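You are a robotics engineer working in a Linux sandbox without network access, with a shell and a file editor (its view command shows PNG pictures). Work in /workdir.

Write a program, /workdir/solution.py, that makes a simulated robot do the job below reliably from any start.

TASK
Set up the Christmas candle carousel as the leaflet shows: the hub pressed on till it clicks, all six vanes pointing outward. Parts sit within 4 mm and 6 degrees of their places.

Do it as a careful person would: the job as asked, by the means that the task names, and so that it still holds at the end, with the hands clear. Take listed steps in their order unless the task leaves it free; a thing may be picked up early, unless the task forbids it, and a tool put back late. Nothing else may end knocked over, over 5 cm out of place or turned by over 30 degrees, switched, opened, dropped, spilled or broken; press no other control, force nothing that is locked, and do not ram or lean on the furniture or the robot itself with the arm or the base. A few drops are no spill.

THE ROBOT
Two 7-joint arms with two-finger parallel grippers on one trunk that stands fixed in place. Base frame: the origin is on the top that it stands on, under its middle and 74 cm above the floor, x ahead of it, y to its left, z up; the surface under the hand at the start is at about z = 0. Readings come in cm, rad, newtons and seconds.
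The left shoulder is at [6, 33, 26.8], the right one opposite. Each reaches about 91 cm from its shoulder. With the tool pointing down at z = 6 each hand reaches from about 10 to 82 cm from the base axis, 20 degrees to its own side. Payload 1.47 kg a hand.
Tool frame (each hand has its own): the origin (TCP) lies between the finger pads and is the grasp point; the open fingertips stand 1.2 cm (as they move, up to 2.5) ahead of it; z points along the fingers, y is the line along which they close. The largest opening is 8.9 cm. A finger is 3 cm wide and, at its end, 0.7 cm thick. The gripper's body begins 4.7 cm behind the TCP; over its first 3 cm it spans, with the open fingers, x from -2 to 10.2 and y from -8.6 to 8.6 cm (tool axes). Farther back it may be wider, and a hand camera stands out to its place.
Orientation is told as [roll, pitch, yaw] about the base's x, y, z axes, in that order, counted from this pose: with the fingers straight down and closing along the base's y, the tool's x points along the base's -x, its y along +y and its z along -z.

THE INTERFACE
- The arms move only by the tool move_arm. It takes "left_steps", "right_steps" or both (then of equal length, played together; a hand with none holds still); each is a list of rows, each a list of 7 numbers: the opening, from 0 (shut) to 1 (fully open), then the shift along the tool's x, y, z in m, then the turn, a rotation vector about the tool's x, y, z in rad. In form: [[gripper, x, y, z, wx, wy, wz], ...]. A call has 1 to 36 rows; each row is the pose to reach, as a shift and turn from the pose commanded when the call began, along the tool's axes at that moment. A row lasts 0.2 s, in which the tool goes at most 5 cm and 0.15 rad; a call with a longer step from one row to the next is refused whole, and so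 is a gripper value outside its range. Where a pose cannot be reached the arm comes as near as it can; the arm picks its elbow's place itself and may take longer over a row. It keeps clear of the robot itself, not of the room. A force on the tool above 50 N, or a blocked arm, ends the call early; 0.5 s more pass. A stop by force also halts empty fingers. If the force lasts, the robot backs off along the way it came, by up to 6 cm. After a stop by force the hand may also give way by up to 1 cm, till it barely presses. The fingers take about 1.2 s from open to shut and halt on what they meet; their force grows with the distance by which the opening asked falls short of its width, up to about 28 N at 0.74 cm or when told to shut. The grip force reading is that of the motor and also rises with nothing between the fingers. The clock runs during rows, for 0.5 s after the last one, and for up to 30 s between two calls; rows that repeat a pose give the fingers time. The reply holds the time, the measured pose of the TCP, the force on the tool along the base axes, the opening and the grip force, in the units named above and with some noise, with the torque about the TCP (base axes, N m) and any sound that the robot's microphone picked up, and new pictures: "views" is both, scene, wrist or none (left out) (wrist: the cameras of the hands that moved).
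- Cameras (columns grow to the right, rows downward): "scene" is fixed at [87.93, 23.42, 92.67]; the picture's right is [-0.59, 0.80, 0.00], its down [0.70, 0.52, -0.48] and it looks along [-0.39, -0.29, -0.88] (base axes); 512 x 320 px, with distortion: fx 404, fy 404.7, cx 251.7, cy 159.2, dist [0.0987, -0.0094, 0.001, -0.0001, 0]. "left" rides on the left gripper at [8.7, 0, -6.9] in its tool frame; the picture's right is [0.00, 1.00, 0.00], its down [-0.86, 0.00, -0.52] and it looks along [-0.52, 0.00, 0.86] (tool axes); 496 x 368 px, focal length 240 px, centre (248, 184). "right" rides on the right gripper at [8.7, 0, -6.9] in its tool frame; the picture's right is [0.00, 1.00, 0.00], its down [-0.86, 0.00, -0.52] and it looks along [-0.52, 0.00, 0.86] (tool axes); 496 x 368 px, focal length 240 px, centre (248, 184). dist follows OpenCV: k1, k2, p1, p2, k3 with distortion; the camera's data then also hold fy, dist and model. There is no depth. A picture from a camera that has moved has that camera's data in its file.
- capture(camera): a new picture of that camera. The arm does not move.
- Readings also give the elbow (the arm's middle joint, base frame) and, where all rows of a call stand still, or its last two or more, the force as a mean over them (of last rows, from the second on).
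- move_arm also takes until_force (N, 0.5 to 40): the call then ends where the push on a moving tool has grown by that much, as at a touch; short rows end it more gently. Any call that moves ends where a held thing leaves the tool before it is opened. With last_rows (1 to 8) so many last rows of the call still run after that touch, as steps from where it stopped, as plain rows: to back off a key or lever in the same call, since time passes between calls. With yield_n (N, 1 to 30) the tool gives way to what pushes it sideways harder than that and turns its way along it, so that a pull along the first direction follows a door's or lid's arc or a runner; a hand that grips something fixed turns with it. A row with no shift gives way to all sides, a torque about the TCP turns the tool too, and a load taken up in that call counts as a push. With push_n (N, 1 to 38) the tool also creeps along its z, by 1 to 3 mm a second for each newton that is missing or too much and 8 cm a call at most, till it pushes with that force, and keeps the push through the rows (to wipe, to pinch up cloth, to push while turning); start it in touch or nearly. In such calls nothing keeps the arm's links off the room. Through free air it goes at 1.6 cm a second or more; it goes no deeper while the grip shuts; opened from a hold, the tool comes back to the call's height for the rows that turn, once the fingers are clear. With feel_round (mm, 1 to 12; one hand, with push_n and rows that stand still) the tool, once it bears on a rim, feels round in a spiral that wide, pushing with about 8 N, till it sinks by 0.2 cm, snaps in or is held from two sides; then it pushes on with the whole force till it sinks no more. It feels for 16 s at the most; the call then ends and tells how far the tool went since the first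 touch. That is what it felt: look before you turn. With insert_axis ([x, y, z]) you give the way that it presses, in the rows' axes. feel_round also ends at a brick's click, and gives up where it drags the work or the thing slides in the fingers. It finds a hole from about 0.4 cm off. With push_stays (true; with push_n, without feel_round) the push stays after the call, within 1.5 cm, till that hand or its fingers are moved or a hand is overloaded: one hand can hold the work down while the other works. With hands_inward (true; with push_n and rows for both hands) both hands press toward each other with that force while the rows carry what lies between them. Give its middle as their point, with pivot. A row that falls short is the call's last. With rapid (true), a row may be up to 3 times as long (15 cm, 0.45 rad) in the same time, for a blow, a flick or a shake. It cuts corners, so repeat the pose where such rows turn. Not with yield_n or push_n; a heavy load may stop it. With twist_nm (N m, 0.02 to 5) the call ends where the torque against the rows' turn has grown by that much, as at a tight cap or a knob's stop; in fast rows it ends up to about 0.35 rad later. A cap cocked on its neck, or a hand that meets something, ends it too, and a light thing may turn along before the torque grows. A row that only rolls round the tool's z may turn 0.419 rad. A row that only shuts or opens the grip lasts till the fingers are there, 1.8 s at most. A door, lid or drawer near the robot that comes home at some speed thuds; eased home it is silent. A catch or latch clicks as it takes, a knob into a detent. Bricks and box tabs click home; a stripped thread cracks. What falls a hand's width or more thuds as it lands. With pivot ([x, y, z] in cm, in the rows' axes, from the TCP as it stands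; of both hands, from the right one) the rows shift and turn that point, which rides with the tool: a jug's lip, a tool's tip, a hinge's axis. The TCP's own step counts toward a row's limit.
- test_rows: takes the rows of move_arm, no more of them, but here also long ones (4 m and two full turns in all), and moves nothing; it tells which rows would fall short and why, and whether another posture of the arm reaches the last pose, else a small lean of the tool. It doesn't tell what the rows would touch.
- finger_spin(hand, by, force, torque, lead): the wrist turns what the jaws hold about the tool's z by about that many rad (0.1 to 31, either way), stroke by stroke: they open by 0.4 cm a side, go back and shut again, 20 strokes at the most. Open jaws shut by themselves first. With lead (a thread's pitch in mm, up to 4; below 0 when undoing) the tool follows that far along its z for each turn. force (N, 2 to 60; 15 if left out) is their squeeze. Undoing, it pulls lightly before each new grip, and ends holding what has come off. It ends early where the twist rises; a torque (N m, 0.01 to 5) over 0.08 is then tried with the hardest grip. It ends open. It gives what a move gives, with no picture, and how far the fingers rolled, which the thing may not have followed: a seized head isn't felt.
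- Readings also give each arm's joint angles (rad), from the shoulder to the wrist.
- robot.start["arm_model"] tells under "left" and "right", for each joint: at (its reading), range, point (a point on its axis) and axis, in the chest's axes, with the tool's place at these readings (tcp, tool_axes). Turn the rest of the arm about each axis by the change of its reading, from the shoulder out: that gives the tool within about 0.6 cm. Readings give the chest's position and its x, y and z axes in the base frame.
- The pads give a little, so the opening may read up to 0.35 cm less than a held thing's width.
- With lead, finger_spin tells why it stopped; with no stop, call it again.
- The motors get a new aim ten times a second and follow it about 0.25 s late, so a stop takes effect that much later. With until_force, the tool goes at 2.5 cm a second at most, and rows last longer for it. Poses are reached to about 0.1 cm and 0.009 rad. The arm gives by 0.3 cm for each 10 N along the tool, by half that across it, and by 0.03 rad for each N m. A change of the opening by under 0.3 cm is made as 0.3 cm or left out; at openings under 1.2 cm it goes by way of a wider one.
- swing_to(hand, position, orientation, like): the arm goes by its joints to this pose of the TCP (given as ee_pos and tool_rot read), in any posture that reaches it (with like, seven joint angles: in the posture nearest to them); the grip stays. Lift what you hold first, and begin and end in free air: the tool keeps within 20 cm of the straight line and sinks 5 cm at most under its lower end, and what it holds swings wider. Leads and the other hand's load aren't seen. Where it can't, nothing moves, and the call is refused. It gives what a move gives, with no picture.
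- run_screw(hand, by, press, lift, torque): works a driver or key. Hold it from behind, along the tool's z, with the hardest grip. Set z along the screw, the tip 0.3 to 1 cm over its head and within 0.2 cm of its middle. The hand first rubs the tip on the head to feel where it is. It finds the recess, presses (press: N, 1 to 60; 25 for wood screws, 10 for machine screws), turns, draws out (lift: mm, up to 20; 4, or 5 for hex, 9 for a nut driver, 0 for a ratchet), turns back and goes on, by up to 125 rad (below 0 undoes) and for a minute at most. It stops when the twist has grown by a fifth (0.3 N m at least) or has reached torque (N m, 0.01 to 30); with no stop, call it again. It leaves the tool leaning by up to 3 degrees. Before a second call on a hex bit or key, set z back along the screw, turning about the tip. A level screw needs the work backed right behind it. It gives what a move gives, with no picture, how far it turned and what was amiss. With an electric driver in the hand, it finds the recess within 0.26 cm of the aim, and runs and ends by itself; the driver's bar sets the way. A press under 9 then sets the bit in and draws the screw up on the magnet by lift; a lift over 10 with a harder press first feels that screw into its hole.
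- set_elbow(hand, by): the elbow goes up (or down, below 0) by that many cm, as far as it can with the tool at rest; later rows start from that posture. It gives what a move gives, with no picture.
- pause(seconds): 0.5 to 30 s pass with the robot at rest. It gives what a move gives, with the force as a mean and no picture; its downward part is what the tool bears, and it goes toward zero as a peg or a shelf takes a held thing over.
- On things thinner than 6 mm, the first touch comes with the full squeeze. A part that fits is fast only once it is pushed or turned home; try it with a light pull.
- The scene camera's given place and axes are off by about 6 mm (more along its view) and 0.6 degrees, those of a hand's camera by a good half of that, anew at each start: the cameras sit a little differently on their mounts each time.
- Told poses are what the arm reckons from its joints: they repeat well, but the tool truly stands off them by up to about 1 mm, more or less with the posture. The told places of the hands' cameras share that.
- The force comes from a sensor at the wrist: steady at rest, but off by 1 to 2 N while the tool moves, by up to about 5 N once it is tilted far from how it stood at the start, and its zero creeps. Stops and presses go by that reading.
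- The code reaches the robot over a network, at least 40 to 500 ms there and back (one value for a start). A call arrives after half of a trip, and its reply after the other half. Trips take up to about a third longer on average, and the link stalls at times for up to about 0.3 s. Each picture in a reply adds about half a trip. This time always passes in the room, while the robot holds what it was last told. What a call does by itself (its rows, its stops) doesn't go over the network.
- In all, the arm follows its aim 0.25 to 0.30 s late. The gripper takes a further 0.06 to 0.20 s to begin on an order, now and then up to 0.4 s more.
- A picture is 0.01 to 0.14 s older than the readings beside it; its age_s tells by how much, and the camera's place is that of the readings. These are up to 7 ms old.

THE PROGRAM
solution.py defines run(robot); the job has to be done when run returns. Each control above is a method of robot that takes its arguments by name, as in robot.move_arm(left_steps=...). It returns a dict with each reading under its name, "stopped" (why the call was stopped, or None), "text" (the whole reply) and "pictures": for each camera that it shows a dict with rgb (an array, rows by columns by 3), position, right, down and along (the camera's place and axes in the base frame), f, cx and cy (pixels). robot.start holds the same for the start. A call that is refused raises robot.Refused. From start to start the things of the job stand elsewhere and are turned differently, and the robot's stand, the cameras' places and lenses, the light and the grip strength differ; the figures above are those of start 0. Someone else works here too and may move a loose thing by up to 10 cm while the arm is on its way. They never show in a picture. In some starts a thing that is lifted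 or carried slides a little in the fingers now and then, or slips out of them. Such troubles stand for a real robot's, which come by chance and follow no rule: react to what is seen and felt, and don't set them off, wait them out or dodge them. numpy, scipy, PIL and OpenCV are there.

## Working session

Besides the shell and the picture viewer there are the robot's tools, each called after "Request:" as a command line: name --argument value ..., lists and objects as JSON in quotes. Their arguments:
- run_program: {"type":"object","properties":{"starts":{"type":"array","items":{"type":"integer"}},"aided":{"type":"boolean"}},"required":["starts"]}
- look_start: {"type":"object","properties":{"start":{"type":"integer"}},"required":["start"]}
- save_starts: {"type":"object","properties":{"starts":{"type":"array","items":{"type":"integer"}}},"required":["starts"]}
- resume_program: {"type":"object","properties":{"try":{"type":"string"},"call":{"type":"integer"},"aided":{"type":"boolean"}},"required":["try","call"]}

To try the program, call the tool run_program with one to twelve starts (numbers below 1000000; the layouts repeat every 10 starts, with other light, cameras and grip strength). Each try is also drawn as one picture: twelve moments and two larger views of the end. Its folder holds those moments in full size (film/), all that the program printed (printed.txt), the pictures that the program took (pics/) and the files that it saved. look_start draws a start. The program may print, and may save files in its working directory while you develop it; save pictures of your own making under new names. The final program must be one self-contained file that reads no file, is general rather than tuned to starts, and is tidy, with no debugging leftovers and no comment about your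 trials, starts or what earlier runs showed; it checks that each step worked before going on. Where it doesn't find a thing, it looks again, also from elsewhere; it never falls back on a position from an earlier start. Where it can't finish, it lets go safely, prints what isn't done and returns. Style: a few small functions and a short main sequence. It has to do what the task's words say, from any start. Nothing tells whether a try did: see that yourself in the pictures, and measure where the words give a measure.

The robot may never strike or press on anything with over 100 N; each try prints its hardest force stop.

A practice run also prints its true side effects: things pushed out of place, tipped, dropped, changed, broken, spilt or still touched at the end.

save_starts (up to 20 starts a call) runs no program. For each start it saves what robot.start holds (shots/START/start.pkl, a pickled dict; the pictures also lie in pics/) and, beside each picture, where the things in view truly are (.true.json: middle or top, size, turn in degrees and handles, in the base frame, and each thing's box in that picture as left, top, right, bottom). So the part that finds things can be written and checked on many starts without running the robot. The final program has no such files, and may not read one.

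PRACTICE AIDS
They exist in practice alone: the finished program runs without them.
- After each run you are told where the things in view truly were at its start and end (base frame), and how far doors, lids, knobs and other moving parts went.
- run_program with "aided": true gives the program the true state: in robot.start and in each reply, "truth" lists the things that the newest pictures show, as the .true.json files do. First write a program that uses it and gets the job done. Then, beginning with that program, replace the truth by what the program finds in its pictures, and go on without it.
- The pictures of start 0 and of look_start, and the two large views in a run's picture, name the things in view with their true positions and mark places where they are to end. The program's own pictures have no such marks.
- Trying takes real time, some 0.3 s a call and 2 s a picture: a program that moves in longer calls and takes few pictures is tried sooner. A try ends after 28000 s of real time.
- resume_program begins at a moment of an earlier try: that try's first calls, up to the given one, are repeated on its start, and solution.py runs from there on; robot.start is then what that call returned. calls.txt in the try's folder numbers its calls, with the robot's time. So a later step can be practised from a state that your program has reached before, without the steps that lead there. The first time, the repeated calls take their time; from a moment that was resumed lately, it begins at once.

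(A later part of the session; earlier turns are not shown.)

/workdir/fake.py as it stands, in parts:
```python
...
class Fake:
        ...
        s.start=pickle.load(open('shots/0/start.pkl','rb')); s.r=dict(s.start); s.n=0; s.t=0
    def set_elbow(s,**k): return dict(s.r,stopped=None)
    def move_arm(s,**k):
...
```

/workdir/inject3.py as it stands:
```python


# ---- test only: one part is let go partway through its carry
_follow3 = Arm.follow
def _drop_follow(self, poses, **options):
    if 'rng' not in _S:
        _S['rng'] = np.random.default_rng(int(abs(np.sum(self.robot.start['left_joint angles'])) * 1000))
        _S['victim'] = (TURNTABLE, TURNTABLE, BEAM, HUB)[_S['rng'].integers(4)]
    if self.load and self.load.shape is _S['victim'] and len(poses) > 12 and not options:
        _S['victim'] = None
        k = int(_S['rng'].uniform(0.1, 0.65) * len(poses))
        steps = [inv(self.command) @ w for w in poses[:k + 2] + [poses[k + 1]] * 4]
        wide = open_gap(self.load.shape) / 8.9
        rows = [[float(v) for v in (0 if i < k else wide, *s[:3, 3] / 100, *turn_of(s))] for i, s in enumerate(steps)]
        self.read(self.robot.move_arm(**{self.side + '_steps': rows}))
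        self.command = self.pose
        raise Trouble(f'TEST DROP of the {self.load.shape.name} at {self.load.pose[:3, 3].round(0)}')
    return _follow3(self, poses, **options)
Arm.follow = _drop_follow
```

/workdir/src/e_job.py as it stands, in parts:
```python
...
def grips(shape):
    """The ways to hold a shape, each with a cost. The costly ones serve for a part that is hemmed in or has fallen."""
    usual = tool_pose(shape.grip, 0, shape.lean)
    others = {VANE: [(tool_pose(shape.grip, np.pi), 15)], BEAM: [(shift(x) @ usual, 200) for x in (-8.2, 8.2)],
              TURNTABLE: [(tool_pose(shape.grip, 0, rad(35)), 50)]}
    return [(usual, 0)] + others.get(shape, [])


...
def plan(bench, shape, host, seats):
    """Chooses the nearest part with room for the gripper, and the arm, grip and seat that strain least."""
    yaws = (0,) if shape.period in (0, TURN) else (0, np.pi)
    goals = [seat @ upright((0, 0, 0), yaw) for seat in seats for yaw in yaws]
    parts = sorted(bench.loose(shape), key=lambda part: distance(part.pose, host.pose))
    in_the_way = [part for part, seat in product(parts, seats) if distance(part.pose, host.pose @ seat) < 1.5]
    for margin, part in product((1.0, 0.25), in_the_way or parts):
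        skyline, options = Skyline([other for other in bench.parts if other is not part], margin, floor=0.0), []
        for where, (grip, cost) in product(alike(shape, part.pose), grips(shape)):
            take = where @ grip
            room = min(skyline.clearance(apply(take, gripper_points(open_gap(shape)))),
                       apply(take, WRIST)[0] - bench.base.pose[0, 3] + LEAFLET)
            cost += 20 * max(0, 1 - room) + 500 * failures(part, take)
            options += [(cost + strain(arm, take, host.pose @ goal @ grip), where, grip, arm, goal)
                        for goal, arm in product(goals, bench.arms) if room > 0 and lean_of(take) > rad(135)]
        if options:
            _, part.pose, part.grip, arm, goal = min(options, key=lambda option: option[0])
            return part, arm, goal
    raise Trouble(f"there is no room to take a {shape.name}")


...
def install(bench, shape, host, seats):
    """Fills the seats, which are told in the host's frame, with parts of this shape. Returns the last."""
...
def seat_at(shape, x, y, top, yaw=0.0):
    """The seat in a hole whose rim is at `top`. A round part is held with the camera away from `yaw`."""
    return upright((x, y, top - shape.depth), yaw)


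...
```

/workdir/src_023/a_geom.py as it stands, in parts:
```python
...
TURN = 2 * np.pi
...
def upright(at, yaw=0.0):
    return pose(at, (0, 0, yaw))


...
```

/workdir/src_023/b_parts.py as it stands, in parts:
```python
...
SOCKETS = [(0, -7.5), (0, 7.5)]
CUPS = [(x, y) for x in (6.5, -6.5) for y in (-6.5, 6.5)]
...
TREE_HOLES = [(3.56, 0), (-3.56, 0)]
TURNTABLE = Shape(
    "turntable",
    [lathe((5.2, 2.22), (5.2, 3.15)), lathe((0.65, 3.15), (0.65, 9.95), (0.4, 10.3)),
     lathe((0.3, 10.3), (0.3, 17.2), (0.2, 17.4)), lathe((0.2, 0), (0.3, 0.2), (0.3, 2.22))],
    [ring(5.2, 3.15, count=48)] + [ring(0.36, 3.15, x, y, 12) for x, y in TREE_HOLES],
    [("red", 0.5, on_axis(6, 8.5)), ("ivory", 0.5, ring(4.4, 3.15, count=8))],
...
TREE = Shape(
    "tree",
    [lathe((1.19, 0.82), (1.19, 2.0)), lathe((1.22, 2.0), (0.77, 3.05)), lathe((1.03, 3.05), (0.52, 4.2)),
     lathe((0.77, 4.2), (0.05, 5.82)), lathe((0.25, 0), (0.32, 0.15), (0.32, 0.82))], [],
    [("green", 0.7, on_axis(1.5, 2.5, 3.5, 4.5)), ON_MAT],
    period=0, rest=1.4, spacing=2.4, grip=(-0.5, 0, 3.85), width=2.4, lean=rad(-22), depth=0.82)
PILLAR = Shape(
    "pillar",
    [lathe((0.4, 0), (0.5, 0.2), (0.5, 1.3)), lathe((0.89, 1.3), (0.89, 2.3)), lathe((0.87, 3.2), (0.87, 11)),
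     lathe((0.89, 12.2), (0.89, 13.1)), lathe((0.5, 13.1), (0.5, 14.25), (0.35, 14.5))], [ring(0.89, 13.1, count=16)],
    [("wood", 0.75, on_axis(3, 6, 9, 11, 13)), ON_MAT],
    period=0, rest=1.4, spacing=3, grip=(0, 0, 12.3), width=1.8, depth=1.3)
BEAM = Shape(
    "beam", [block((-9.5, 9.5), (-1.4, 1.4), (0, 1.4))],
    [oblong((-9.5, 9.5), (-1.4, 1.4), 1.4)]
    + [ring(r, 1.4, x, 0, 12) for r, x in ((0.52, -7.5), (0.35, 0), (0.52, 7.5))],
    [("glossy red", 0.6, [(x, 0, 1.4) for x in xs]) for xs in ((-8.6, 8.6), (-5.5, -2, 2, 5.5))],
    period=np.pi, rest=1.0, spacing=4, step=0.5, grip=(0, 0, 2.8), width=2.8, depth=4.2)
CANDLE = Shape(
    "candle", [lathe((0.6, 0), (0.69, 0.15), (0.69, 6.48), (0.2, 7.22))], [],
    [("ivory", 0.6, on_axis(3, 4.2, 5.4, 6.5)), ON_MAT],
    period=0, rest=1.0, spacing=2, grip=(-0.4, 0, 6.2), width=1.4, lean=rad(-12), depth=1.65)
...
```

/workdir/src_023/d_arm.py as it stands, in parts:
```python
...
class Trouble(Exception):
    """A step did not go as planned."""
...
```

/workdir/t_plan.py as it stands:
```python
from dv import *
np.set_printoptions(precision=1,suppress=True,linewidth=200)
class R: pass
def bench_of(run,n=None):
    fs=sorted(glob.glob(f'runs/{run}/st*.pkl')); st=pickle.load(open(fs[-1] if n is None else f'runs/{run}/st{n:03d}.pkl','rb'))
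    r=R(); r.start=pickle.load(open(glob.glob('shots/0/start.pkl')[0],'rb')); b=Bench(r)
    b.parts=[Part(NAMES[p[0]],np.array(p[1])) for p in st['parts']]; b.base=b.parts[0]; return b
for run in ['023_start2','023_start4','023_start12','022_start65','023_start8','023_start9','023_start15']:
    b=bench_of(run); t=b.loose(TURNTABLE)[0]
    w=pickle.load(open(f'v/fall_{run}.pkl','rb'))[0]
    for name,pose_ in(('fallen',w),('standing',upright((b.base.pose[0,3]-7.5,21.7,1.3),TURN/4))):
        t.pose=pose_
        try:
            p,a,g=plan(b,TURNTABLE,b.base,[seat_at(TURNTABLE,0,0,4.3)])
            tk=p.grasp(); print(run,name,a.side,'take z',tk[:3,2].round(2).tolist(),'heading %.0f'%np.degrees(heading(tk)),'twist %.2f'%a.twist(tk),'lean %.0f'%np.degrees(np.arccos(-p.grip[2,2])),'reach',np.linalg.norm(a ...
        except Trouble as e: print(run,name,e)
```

```bash
cd /workdir && for s in 65 0 1 3 6 7; do echo "=== $s"; grep -A22 "TEST DROP" runs/023_start$s/dev.txt | grep -E "reloc|PICK|Trying|hold|inplace|fit " | cut -c1-200; done; grep -c relocated runs/023_start0/dev.txt; grep -E "inplace False|Trying" runs/023_start0/dev.txt
```

```text
=== 65
Trying again: TEST DROP of the hub at [49.  3. 18.]
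  relocated #205 hub [49.49  4.1   2.49] yaw119.9 tilt[ 3.8 -0. ]
PICK #206 hub right [49.49  4.1   2.49] yaw-120.0 tilt[ 3.8 -0. ]
  #209 fit hub [49.51  4.18  2.49] yaw-130.4 tilt[ 3.8 -0. ] moved[-0.08 -0.01 -0.  ] [ -0.   -0.  -10.4] share 0.64
  #209 fit hub [49.51  4.18  2.49] yaw-130.4 tilt[ 3.8 -0. ] moved[-0.08 -0.01 -0.  ] [ -0.    0.  -10.4] share 0.65
  #215 fit beam [ 46.83 -13.48  16.16] yaw90.1 tilt[-0.3 -0.1] moved[-0.   -0.07  0.  ] [-0.   0.  -0.2] share 0.84 TRUE-est [-0.03 -0.12  0.04] yaw90.0 tilt0
  #215 fit hub [ 46.76 -19.54  23.43] yaw-90.6 tilt[ 0.1 -0.3] moved[-0.   -0.01  0.04] [-0.4  0.1 -1. ] share 0.59
  hold #215 [ 0.03  0.01 -0.01] [0.4 0.2 1. ]
  #220 fit hub [ 46.87 -13.39  19.11] yaw-89.3 tilt[ 0.3 -1.2] moved[-0.04  0.02 -0.06] [-0.5  0.9  0.5] share 0.80
  inplace True hub off[-0.09  0.05  0.15] [-0.6  1.   0.5]
PICK #226 vane right [ 48.34 -30.01   2.3 ] yaw-90.0 tilt[0. 0.]
  #230 fit vane [ 48.34 -29.95   2.3 ] yaw-90.0 tilt[0. 0.] moved[-0.06 -0.01  0.  ] [0. 0. 0.] share 0.70 TRUE-est [-0.04 -0.02  0.  ] yaw-90.0 tilt0
=== 0
Trying again: TEST DROP of the hub at [51. 15. 10.]
  relocated #206 hub [52.27 17.7   1.  ] yaw153.0 tilt[0. 0.]
PICK #206 hub left [52.27 17.7   1.  ] yaw153.0 tilt[0. 0.]
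  #209 fit hub [52.31 17.74  1.  ] yaw152.8 tilt[0. 0.] moved[-0.02 -0.05  0.  ] [ 0.   0.  -0.2] share 0.77
  #209 fit hub [52.31 17.74  1.  ] yaw152.8 tilt[0. 0.] moved[-0.02 -0.05  0.  ] [ 0.   0.  -0.2] share 0.77
  #215 fit beam [ 46.88 -13.58  16.19] yaw90.1 tilt[ 0.  -0.2] moved[0.   0.06 0.  ] [-0.  0. -0.] share 0.78 TRUE-est [0.02 0.09 0.01] yaw90.0 tilt0
  #215 fit hub [46.98 -7.64 23.37] yaw86.0 tilt[ 0.3 -0.2] moved[ 0.02 -0.05 -0.06] [ 0.   0.3 -4.5] share 0.60
  hold #215 [-0.03 -0.05  0.13] [-0.   0.3  4.5]
  #220 fit hub [ 46.91 -13.55  19.13] yaw86.4 tilt[-0.   0.8] moved[ 0.1  -0.   -0.04] [-0.1  1.  -4.2] share 0.77
  #222 fit hub [ 46.91 -13.62  19.23] yaw86.3 tilt[-0.4  1.2] moved[-0.06 -0.01  0.1 ] [-0.4  0.3 -0.1] share 0.82
  #224 fit hub [ 46.9  -13.58  19.16] yaw86.3 tilt[0.5 1.1] moved[ 0.03  0.02 -0.07] [ 0.9 -0.   0.1] share 0.78
  inplace False hub off[ 0.01 -0.02  0.17] [ 0.5  1.3 -4.1]
PICK #225 hub right [ 46.9  -13.58  19.16] yaw-93.7 tilt[0.5 1.1]
  #227 fit hub [ 46.84 -13.58  19.16] yaw-93.7 tilt[0.5 1.1] moved[-0.   -0.05  0.  ] [-0.  0. -0.] share 0.63
  #227 fit hub [ 46.84 -13.58  19.16] yaw-93.7 tilt[0.5 1.1] moved[-0.   -0.05  0.  ] [ 0.  0. -0.] share 0.63
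=== 1
Trying again: TEST DROP of the beam at [57.  2. 18.]
  relocated #146 beam [57.99  4.58  2.73] yaw89.6 tilt[2.8 2.7] TRUE-est [-0.02 -0.02 -0.13] yaw89.0 tilt3
PICK #146 beam left [57.99  4.58  2.73] yaw89.6 tilt[2.8 2.7]
  #149 fit beam [57.96  4.56  2.73] yaw89.5 tilt[2.8 2.7] moved[-0.02  0.02  0.  ] [ 0.  -0.  -0.2] share 0.92 TRUE-est [ 0.    0.01 -0.13] yaw89.0 tilt3
  #149 fit beam [57.96  4.56  2.73] yaw89.5 tilt[2.8 2.7] moved[-0.02  0.02  0.  ] [ 0.  -0.  -0.2] share 0.92 TRUE-est [ 0.    0.01 -0.13] yaw89.0 tilt3
  #155 fit base [ 51.91 -13.45   1.  ] yaw-0.0 tilt[-0.   0.1] moved[ 0.05  0.02 -0.  ] [-0. -0. -0.] share 0.83
Trying again: the beam is not held by its middle
  relocated #169 beam [58.01  4.5   2.77] yaw89.9 tilt[3.1 2.7] TRUE-est [-0.04 -0.03 -0.17] yaw90.0 tilt3
PICK #169 beam left [58.01  4.5   2.77] yaw89.9 tilt[3.1 2.7]
  #172 fit beam [57.98  4.45  2.77] yaw89.7 tilt[3.1 2.7] moved[-0.05  0.02 -0.  ] [ 0.  -0.  -0.2] share 0.91 TRUE-est [-0.02  0.02 -0.17] yaw90.0 tilt3
  #172 fit beam [57.98  4.45  2.77] yaw89.7 tilt[3.1 2.7] moved[-0.05  0.02 -0.  ] [ 0.  -0.  -0.2] share 0.91 TRUE-est [-0.02  0.02 -0.17] yaw90.0 tilt3
=== 3
Trying again: TEST DROP of the beam at [54.  6. 15.]
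  relocated #127 beam [55.48  7.46  2.28] yaw89.8 tilt[-0.3  0. ] TRUE-est [ 0.02  0.04 -0.08] yaw90.0 tilt0
PICK #127 beam left [55.48  7.46  2.28] yaw89.8 tilt[-0.3  0. ]
  #130 fit beam [55.5   7.48  2.28] yaw89.9 tilt[-0.3  0. ] moved[ 0.02 -0.02 -0.  ] [0.  0.  0.1] share 0.97 TRUE-est [ 0.    0.02 -0.08] yaw90.0 tilt0
  #130 fit beam [55.5   7.48  2.28] yaw89.9 tilt[-0.3  0. ] moved[ 0.02 -0.02  0.  ] [0.  0.  0.1] share 0.97 TRUE-est [ 0.    0.02 -0.08] yaw90.0 tilt0
  #136 fit base [ 46.73 -13.52   1.  ] yaw0.0 tilt[-0.  0.] moved[-0.04  0.03  0.  ] [-0.  0. -0.] share 0.83
  #136 fit beam [ 41.81 -13.65  23.35] yaw90.3 tilt[0.1 0.2] moved[-0.07 -0.02 -0.06] [0.2 0.2 0. ] share 0.83 TRUE-est [-0.01  0.04  0.05] yaw90.0 tilt0
  hold #136 [ 0.07 -0.03  0.08] [-0.2  0.2 -0. ] TRUE-est [-0.01  0.04  0.05] yaw90.0 tilt0
  #142 fit beam [ 46.74 -13.56  16.19] yaw90.0 tilt[-0.4 -0.1] moved[ 0.01  0.08 -0.04] [-0.1 -0.  -0.2] share 0.87 TRUE-est [0.06 0.06 0.01] yaw90.0 tilt0
  inplace True beam off[-0.05 -0.02 -0.08] [-0.4 -0.1 -0. ]
PICK #143 candle right [45.25  2.98  1.  ] yaw-90.0 tilt[0. 0.]
  #146 fit candle [45.3  3.   1. ] yaw-90.0 tilt[0. 0.] moved[-0.02  0.05  0.  ] [0. 0. 0.] share 0.77 TRUE-est [ 0. -0.  0.] yaw90.0 tilt0
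  #146 fit candle [45.3  3.   1. ] yaw-90.0 tilt[0. 0.] moved[-0.02  0.05  0.  ] [0. 0. 0.] share 0.77 TRUE-est [ 0. -0.  0.] yaw90.0 tilt0
=== 6
Trying again: TEST DROP of the beam at [54.  6. 15.]
  relocated #129 beam [59.53  2.28  1.  ] yaw92.4 tilt[0. 0.] TRUE-est [-0.03  0.02  0.  ] yaw92.0 tilt180
PICK #129 beam left [59.53  2.28  1.  ] yaw92.4 tilt[0. 0.]
  #132 fit beam [59.53  2.28  1.  ] yaw92.4 tilt[0. 0.] moved[ 0.   -0.01  0.  ] [0. 0. 0.] share 0.95 TRUE-est [-0.03  0.02  0.  ] yaw92.0 tilt180
  #132 fit beam [59.53  2.28  1.  ] yaw92.4 tilt[0. 0.] moved[ 0.01 -0.01  0.  ] [0. 0. 0.] share 0.96 TRUE-est [-0.03  0.02  0.  ] yaw92.0 tilt180
  #138 fit base [ 46.8 -13.6   1. ] yaw0.0 tilt[-0.  0.] moved[-0.   -0.08  0.  ] [-0.  0. -0.] share 0.76
  #138 fit beam [ 41.76 -13.49  23.44] yaw89.8 tilt[0.2 0.3] moved[-0.   -0.06  0.04] [ 0.   0.1 -0. ] share 0.78 TRUE-est [ 0.04  0.08 -0.04] yaw90.0 tilt180
  hold #138 [ 0.01 -0.07 -0.04] [-0.   0.1  0. ] TRUE-est [ 0.04  0.08 -0.04] yaw90.0 tilt180
  #144 fit beam [ 46.81 -13.59  16.19] yaw89.9 tilt[-0.1 -0.1] moved[-0.    0.01 -0.03] [-0.   0.  -0.1] share 0.86 TRUE-est [-0.01  0.09  0.01] yaw90.0 tilt180
  inplace True beam off[ 0.   -0.01 -0.08] [-0.1 -0.1 -0.1]
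PICK #145 candle right [45.31  2.95  1.  ] yaw-90.0 tilt[0. 0.]
  #148 fit candle [45.3   3.03  1.  ] yaw-90.0 tilt[0. 0.] moved[-0.08 -0.01  0.  ] [0. 0. 0.] share 0.68 TRUE-est [-0.   -0.03  0.  ] yaw90.0 tilt0
  #148 fit candle [45.3   3.03  1.  ] yaw-90.0 tilt[0. 0.] moved[-0.08 -0.01  0.  ] [0. 0. 0.] share 0.68 TRUE-est [-0.   -0.03  0.  ] yaw90.0 tilt0
=== 7
Trying again: TEST DROP of the beam at [54.  5. 15.]
  relocated #129 beam [55.45  7.5   2.33] yaw90.7 tilt[-0.7  0.1] TRUE-est [-0.04  0.1  -0.13] yaw91.0 tilt0
PICK #129 beam left [55.45  7.5   2.33] yaw90.7 tilt[-0.7  0.1]
  #132 fit beam [55.46  7.49  2.33] yaw90.7 tilt[-0.7  0.1] moved[-0.02 -0.01  0.  ] [0. 0. 0.] share 0.94 TRUE-est [-0.05  0.11 -0.13] yaw91.0 tilt0
  #132 fit beam [55.46  7.49  2.33] yaw90.7 tilt[-0.7  0.1] moved[-0.02 -0.01 -0.  ] [ 0. -0.  0.] share 0.94 TRUE-est [-0.05  0.11 -0.13] yaw91.0 tilt0
  #138 fit base [ 46.8  -13.59   1.  ] yaw-0.0 tilt[-0.   0.1] moved[ 0.02 -0.03  0.  ] [-0. -0.  0.] share 0.82
  #138 fit beam [ 41.69 -13.38  23.46] yaw89.8 tilt[0.1 0.4] moved[ 0.1   0.02 -0.06] [ 0.1 -0.   0.1] share 0.83 TRUE-est [ 0.01  0.08 -0.06] yaw90.0 tilt1
  hold #138 [-0.06  0.01  0.07] [-0.1 -0.  -0.1] TRUE-est [ 0.01  0.08 -0.06] yaw90.0 tilt1
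  #144 fit beam [ 46.82 -13.52  16.19] yaw90.1 tilt[-0.5  0.4] moved[ 0.1   0.02 -0.08] [-0.1  0.2  0.2] share 0.85 TRUE-est [-0.02  0.02  0.01] yaw90.0 tilt0
  inplace True beam off[ 0.05 -0.03 -0.08] [-0.5  0.3  0.1]
PICK #145 candle right [45.22  2.95  1.  ] yaw-90.0 tilt[0. 0.]
  #148 fit candle [45.23  3.01  1.  ] yaw-90.0 tilt[0. 0.] moved[-0.06  0.01  0.  ] [0. 0. 0.] share 0.63 TRUE-est [ 0.07 -0.01  0.  ] yaw90.0 tilt0
  #148 fit candle [45.23  3.01  1.  ] yaw-90.0 tilt[0. 0.] moved[-0.06  0.01  0.  ] [0. 0. 0.] share 0.63 TRUE-est [ 0.07 -0.01  0.  ] yaw90.0 tilt0
1
Trying again: TEST DROP of the hub at [51. 15. 10.]
  inplace False hub off[ 0.01 -0.02  0.17] [ 0.5  1.3 -4.1]
```

```bash
cd /workdir && sed -i 's/TURNTABLE: \[(tool_pose(shape.grip, 0, rad(35)), 50)\]}/TURNTABLE: [(tool_pose(shape.grip, 0, rad(45)), 15)]}/; s/lean_of(take) > rad(135)/lean_of(take) > rad(140)/' src/e_job.py && sed -i 's/The costly ones serve for a part that is hemmed in or has fallen./Some serve only for a part that is hemmed in or has fallen./' src/e_job.py && python3 t_plan.py && sed 's/(TURNTABLE, TURNTABLE, BEAM, HUB)\[_S\[.rng.\].integers(4)\]/TURNTABLE/; s/uniform(0.1, 0.65)/uniform(0.1, 0.95)/' inject3.py > inject4.py && grep -n "victim'\] =\|uniform" inject4.py && cat >> inject4.py <<'EOF'
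def assemble(bench):
    base = bench.base
    turntable = install(bench, TURNTABLE, base, [seat_at(TURNTABLE, 0, 0, 4.3)])
    install(bench, TREE, turntable, [seat_at(TREE, x, y, 3.15, np.arctan2(-y, -x)) for x, y in TREE_HOLES])
    install(bench, PILLAR, base, [seat_at(PILLAR, x, y, 3.47, np.arctan2(-y, -x)) for x, y in SOCKETS])
    install(bench, BEAM, base, [upright((0, 0, 15.27), TURN / 4)])
    for side in (CUPS[:2], CUPS[2:]):
        install(bench, CANDLE, base, [seat_at(CANDLE, x, y, 3.66, np.arctan2(0, -x)) for x, y in side])
    raise Trouble('TEST ends here')
EOF
awk 'length>120' src/*.py; sed -i 's/def set_elbow(s,\*\*k): return dict(s.r,stopped=None)/def set_elbow(s,**k): return dict(s.r,stopped=None)\n    swing_to=set_elbow/' fake.py; python3 fake.py | tail -40; ./build.sh devhook.py inject4.py
```

```text
023_start2 fallen left take z [-0.24, -0.06, -0.97] heading -166 twist 0.60 lean 45 reach 58.6 52.8
023_start2 standing left take z [0.0, 0.0, -1.0] heading -90 twist 1.90 lean 0 reach 40.6 63.9
023_start4 fallen left take z [-0.21, 0.02, -0.98] heading 174 twist 0.34 lean 45 reach 61.1 52.7
023_start4 standing left take z [0.0, 0.0, -1.0] heading -90 twist 1.90 lean 0 reach 40.5 63.8
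023_start12 fallen there is no room to take a turntable
023_start12 standing left take z [0.0, 0.0, -1.0] heading -90 twist 1.90 lean 0 reach 40.5 63.8
022_start65 fallen left take z [-0.2, 0.02, -0.98] heading 174 twist 0.38 lean 45 reach 61.1 52.7
022_start65 standing left take z [0.0, 0.0, -1.0] heading -90 twist 1.90 lean 0 reach 40.6 63.8
023_start8 fallen there is no room to take a turntable
023_start8 standing left take z [0.0, 0.0, -1.0] heading -90 twist 1.90 lean 0 reach 40.6 63.9
023_start9 fallen there is no room to take a turntable
023_start9 standing left take z [0.0, 0.0, -1.0] heading -90 twist 1.86 lean 0 reach 44.8 67.2
023_start15 fallen there is no room to take a turntable
023_start15 standing left take z [0.0, 0.0, -1.0] heading -90 twist 1.90 lean 0 reach 40.6 63.9
8:        _S['victim'] = TURNTABLE
10:        _S['victim'] = None
11:        k = int(_S['rng'].uniform(0.1, 0.95) * len(poses))
turntable left [39.3 21.7 19.3] yaw 180 str 39 tw 0.3 -> [ 46.8 -13.5  18.1] yaw 180 str 64 tw 0.9 top 30 j 0.9
tree right [53.8  4.   8.3] yaw 90 str 55 tw -2.1 -> [ 50.9 -13.5   9.3] yaw 180 str 58 tw -0.3 top 24 j 2.7
tree left [53.8 12.   8.3] yaw -90 str 49 tw 1.8 -> [ 42.7 -13.5   9.3] yaw 0 str 54 tw -2.1 top 25 j 2.2
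pillar right [36.8  4.5 16.7] yaw 120 str 51 tw -1.9 -> [ 46.8 -21.   15.5] yaw 90 str 45 tw -1.9 top 34 j 2.4
pillar right [36.8 11.  16.7] yaw -90 str 56 tw 0.6 -> [46.8 -6.  15.5] yaw -90 str 51 tw 1.0 top 22 j 0.5
beam left [60.8 15.5  6.8] yaw 90 str 58 tw -1.3 -> [ 46.8 -13.5  19.1] yaw 90 str 64 tw -0.7 top 26 j 1.2
candle right [45.3  3.4 10.2] yaw -90 str 58 tw 0.8 -> [ 53.7 -20.    9.2] yaw 180 str 55 tw -0.2 top 25 j 0.7
candle right [46.7  7.2 10.2] yaw 120 str 57 tw -1.7 -> [53.7 -7.   9.2] yaw -180 str 59 tw -0.5 top 22 j 2.3
candle left [45.  11.8 10.2] yaw 30 str 43 tw -2.0 -> [39.9 -7.   9.2] yaw 0 str 50 tw -2.2 top 20 j 2.2
candle left [46.2 16.3 10.2] yaw 30 str 41 tw -2.1 -> [ 39.9 -20.    9.2] yaw 0 str 61 tw -2.1 top 25 j 2.2
hub left [52.8 22.5  6.6] yaw 150 str 48 tw -0.3 -> [ 46.8 -13.5  21.7] yaw 90 str 65 tw -0.7 top 26 j 0.8
The hub has clicked.
vane right [ 48.3 -31.6   9.4] yaw 90 str 43 tw -1.6 -> [46.8 -9.4 23.9] yaw -90 str 52 tw 1.0 top 28 j 2.1
vane right [ 38.3 -31.6   9.4] yaw -90 str 33 tw 1.5 -> [ 43.2 -11.5  23.9] yaw 150 str 48 tw -1.0 top 28 j 1.5
vane right [ 58.3 -31.6   9.4] yaw 90 str 53 tw -1.6 -> [ 50.4 -11.4  23.8] yaw -150 str 54 tw 0.1 top 28 j 2.0
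vane right [ 48.3 -44.6   9.4] yaw -90 str 44 tw 1.8 -> [ 43.2 -15.6  23.9] yaw -150 str 47 tw 0.1 top 28 j 1.4
vane right [ 38.3 -44.6   9.4] yaw -90 str 35 tw 1.9 -> [ 46.8 -17.6  23.9] yaw -90 str 49 tw 1.2 top 28 j 1.5
vane right [ 58.3 -44.6   9.4] yaw -90 str 54 tw 1.8 -> [ 50.4 -15.6  23.8] yaw -30 str 52 tw 2.2 top 29 j 1.8
198 520.9999999999999
turntable left [44.3 21.7 19.3] yaw 180 str 43 tw 0.3 -> [ 51.8 -13.5  18.1] yaw 180 str 67 tw 0.8 top 30 j 0.8
tree right [58.8  4.   8.2] yaw 90 str 60 tw -2.1 -> [ 55.9 -13.5   9.3] yaw 180 str 62 tw -0.3 top 24 j 2.6
tree left [58.8 12.   8.2] yaw -90 str 54 tw 1.8 -> [ 47.7 -13.5   9.3] yaw 0 str 57 tw -2.2 top 25 j 2.3
pillar right [41.8  4.5 16.7] yaw 120 str 54 tw -1.9 -> [ 51.8 -21.   15.5] yaw 90 str 49 tw -1.8 top 34 j 2.3
pillar right [41.8 11.  16.7] yaw -120 str 59 tw 0.2 -> [51.8 -6.  15.5] yaw -90 str 55 tw 1.0 top 22 j 0.6
beam left [65.8 15.5  6.8] yaw 90 str 62 tw -1.3 -> [ 51.8 -13.5  19.1] yaw 90 str 67 tw -0.8 top 26 j 1.3
candle right [50.3  3.4 10.2] yaw -90 str 61 tw 0.8 -> [ 58.7 -20.    9.2] yaw 180 str 60 tw -0.2 top 25 j 0.7
candle right [51.8  7.3 10.2] yaw 150 str 63 tw -1.2 -> [58.7 -7.   9.2] yaw 180 str 64 tw -0.4 top 21 j 1.7
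candle left [50.  11.8 10.2] yaw 30 str 47 tw -2.1 -> [44.9 -7.   9.2] yaw 0 str 53 tw -2.3 top 20 j 2.3
candle left [51.2 16.3 10.2] yaw 30 str 46 tw -2.2 -> [ 44.9 -20.    9.2] yaw 0 str 63 tw -2.1 top 25 j 2.2
hub left [57.8 22.5  6.6] yaw 150 str 53 tw -0.3 -> [ 51.8 -13.5  21.7] yaw 90 str 68 tw -0.8 top 26 j 0.8
The hub has clicked.
vane right [ 53.3 -31.6   9.4] yaw 90 str 48 tw -1.6 -> [51.8 -9.4 23.8] yaw -90 str 56 tw 1.1 top 28 j 2.1
vane right [ 43.3 -31.6   9.4] yaw -90 str 38 tw 1.5 -> [ 48.2 -11.5  23.8] yaw 150 str 52 tw -1.0 top 28 j 1.4
vane right [ 63.3 -31.6   9.4] yaw 90 str 58 tw -1.6 -> [ 55.4 -11.4  23.8] yaw -150 str 58 tw 0.1 top 28 j 2.0
vane right [ 53.3 -44.6   9.4] yaw -90 str 49 tw 1.8 -> [ 48.2 -15.6  23.8] yaw -150 str 51 tw 0.1 top 28 j 1.4
vane right [ 43.3 -44.6   9.4] yaw -90 str 40 tw 1.9 -> [ 51.8 -17.6  23.8] yaw -90 str 53 tw 1.2 top 28 j 1.4
vane right [ 63.3 -44.6   9.4] yaw -90 str 59 tw 1.8 -> [ 55.4 -15.5  23.8] yaw -30 str 57 tw 2.3 top 29 j 1.8
197 519.3999999999997
1258 solution.py
```

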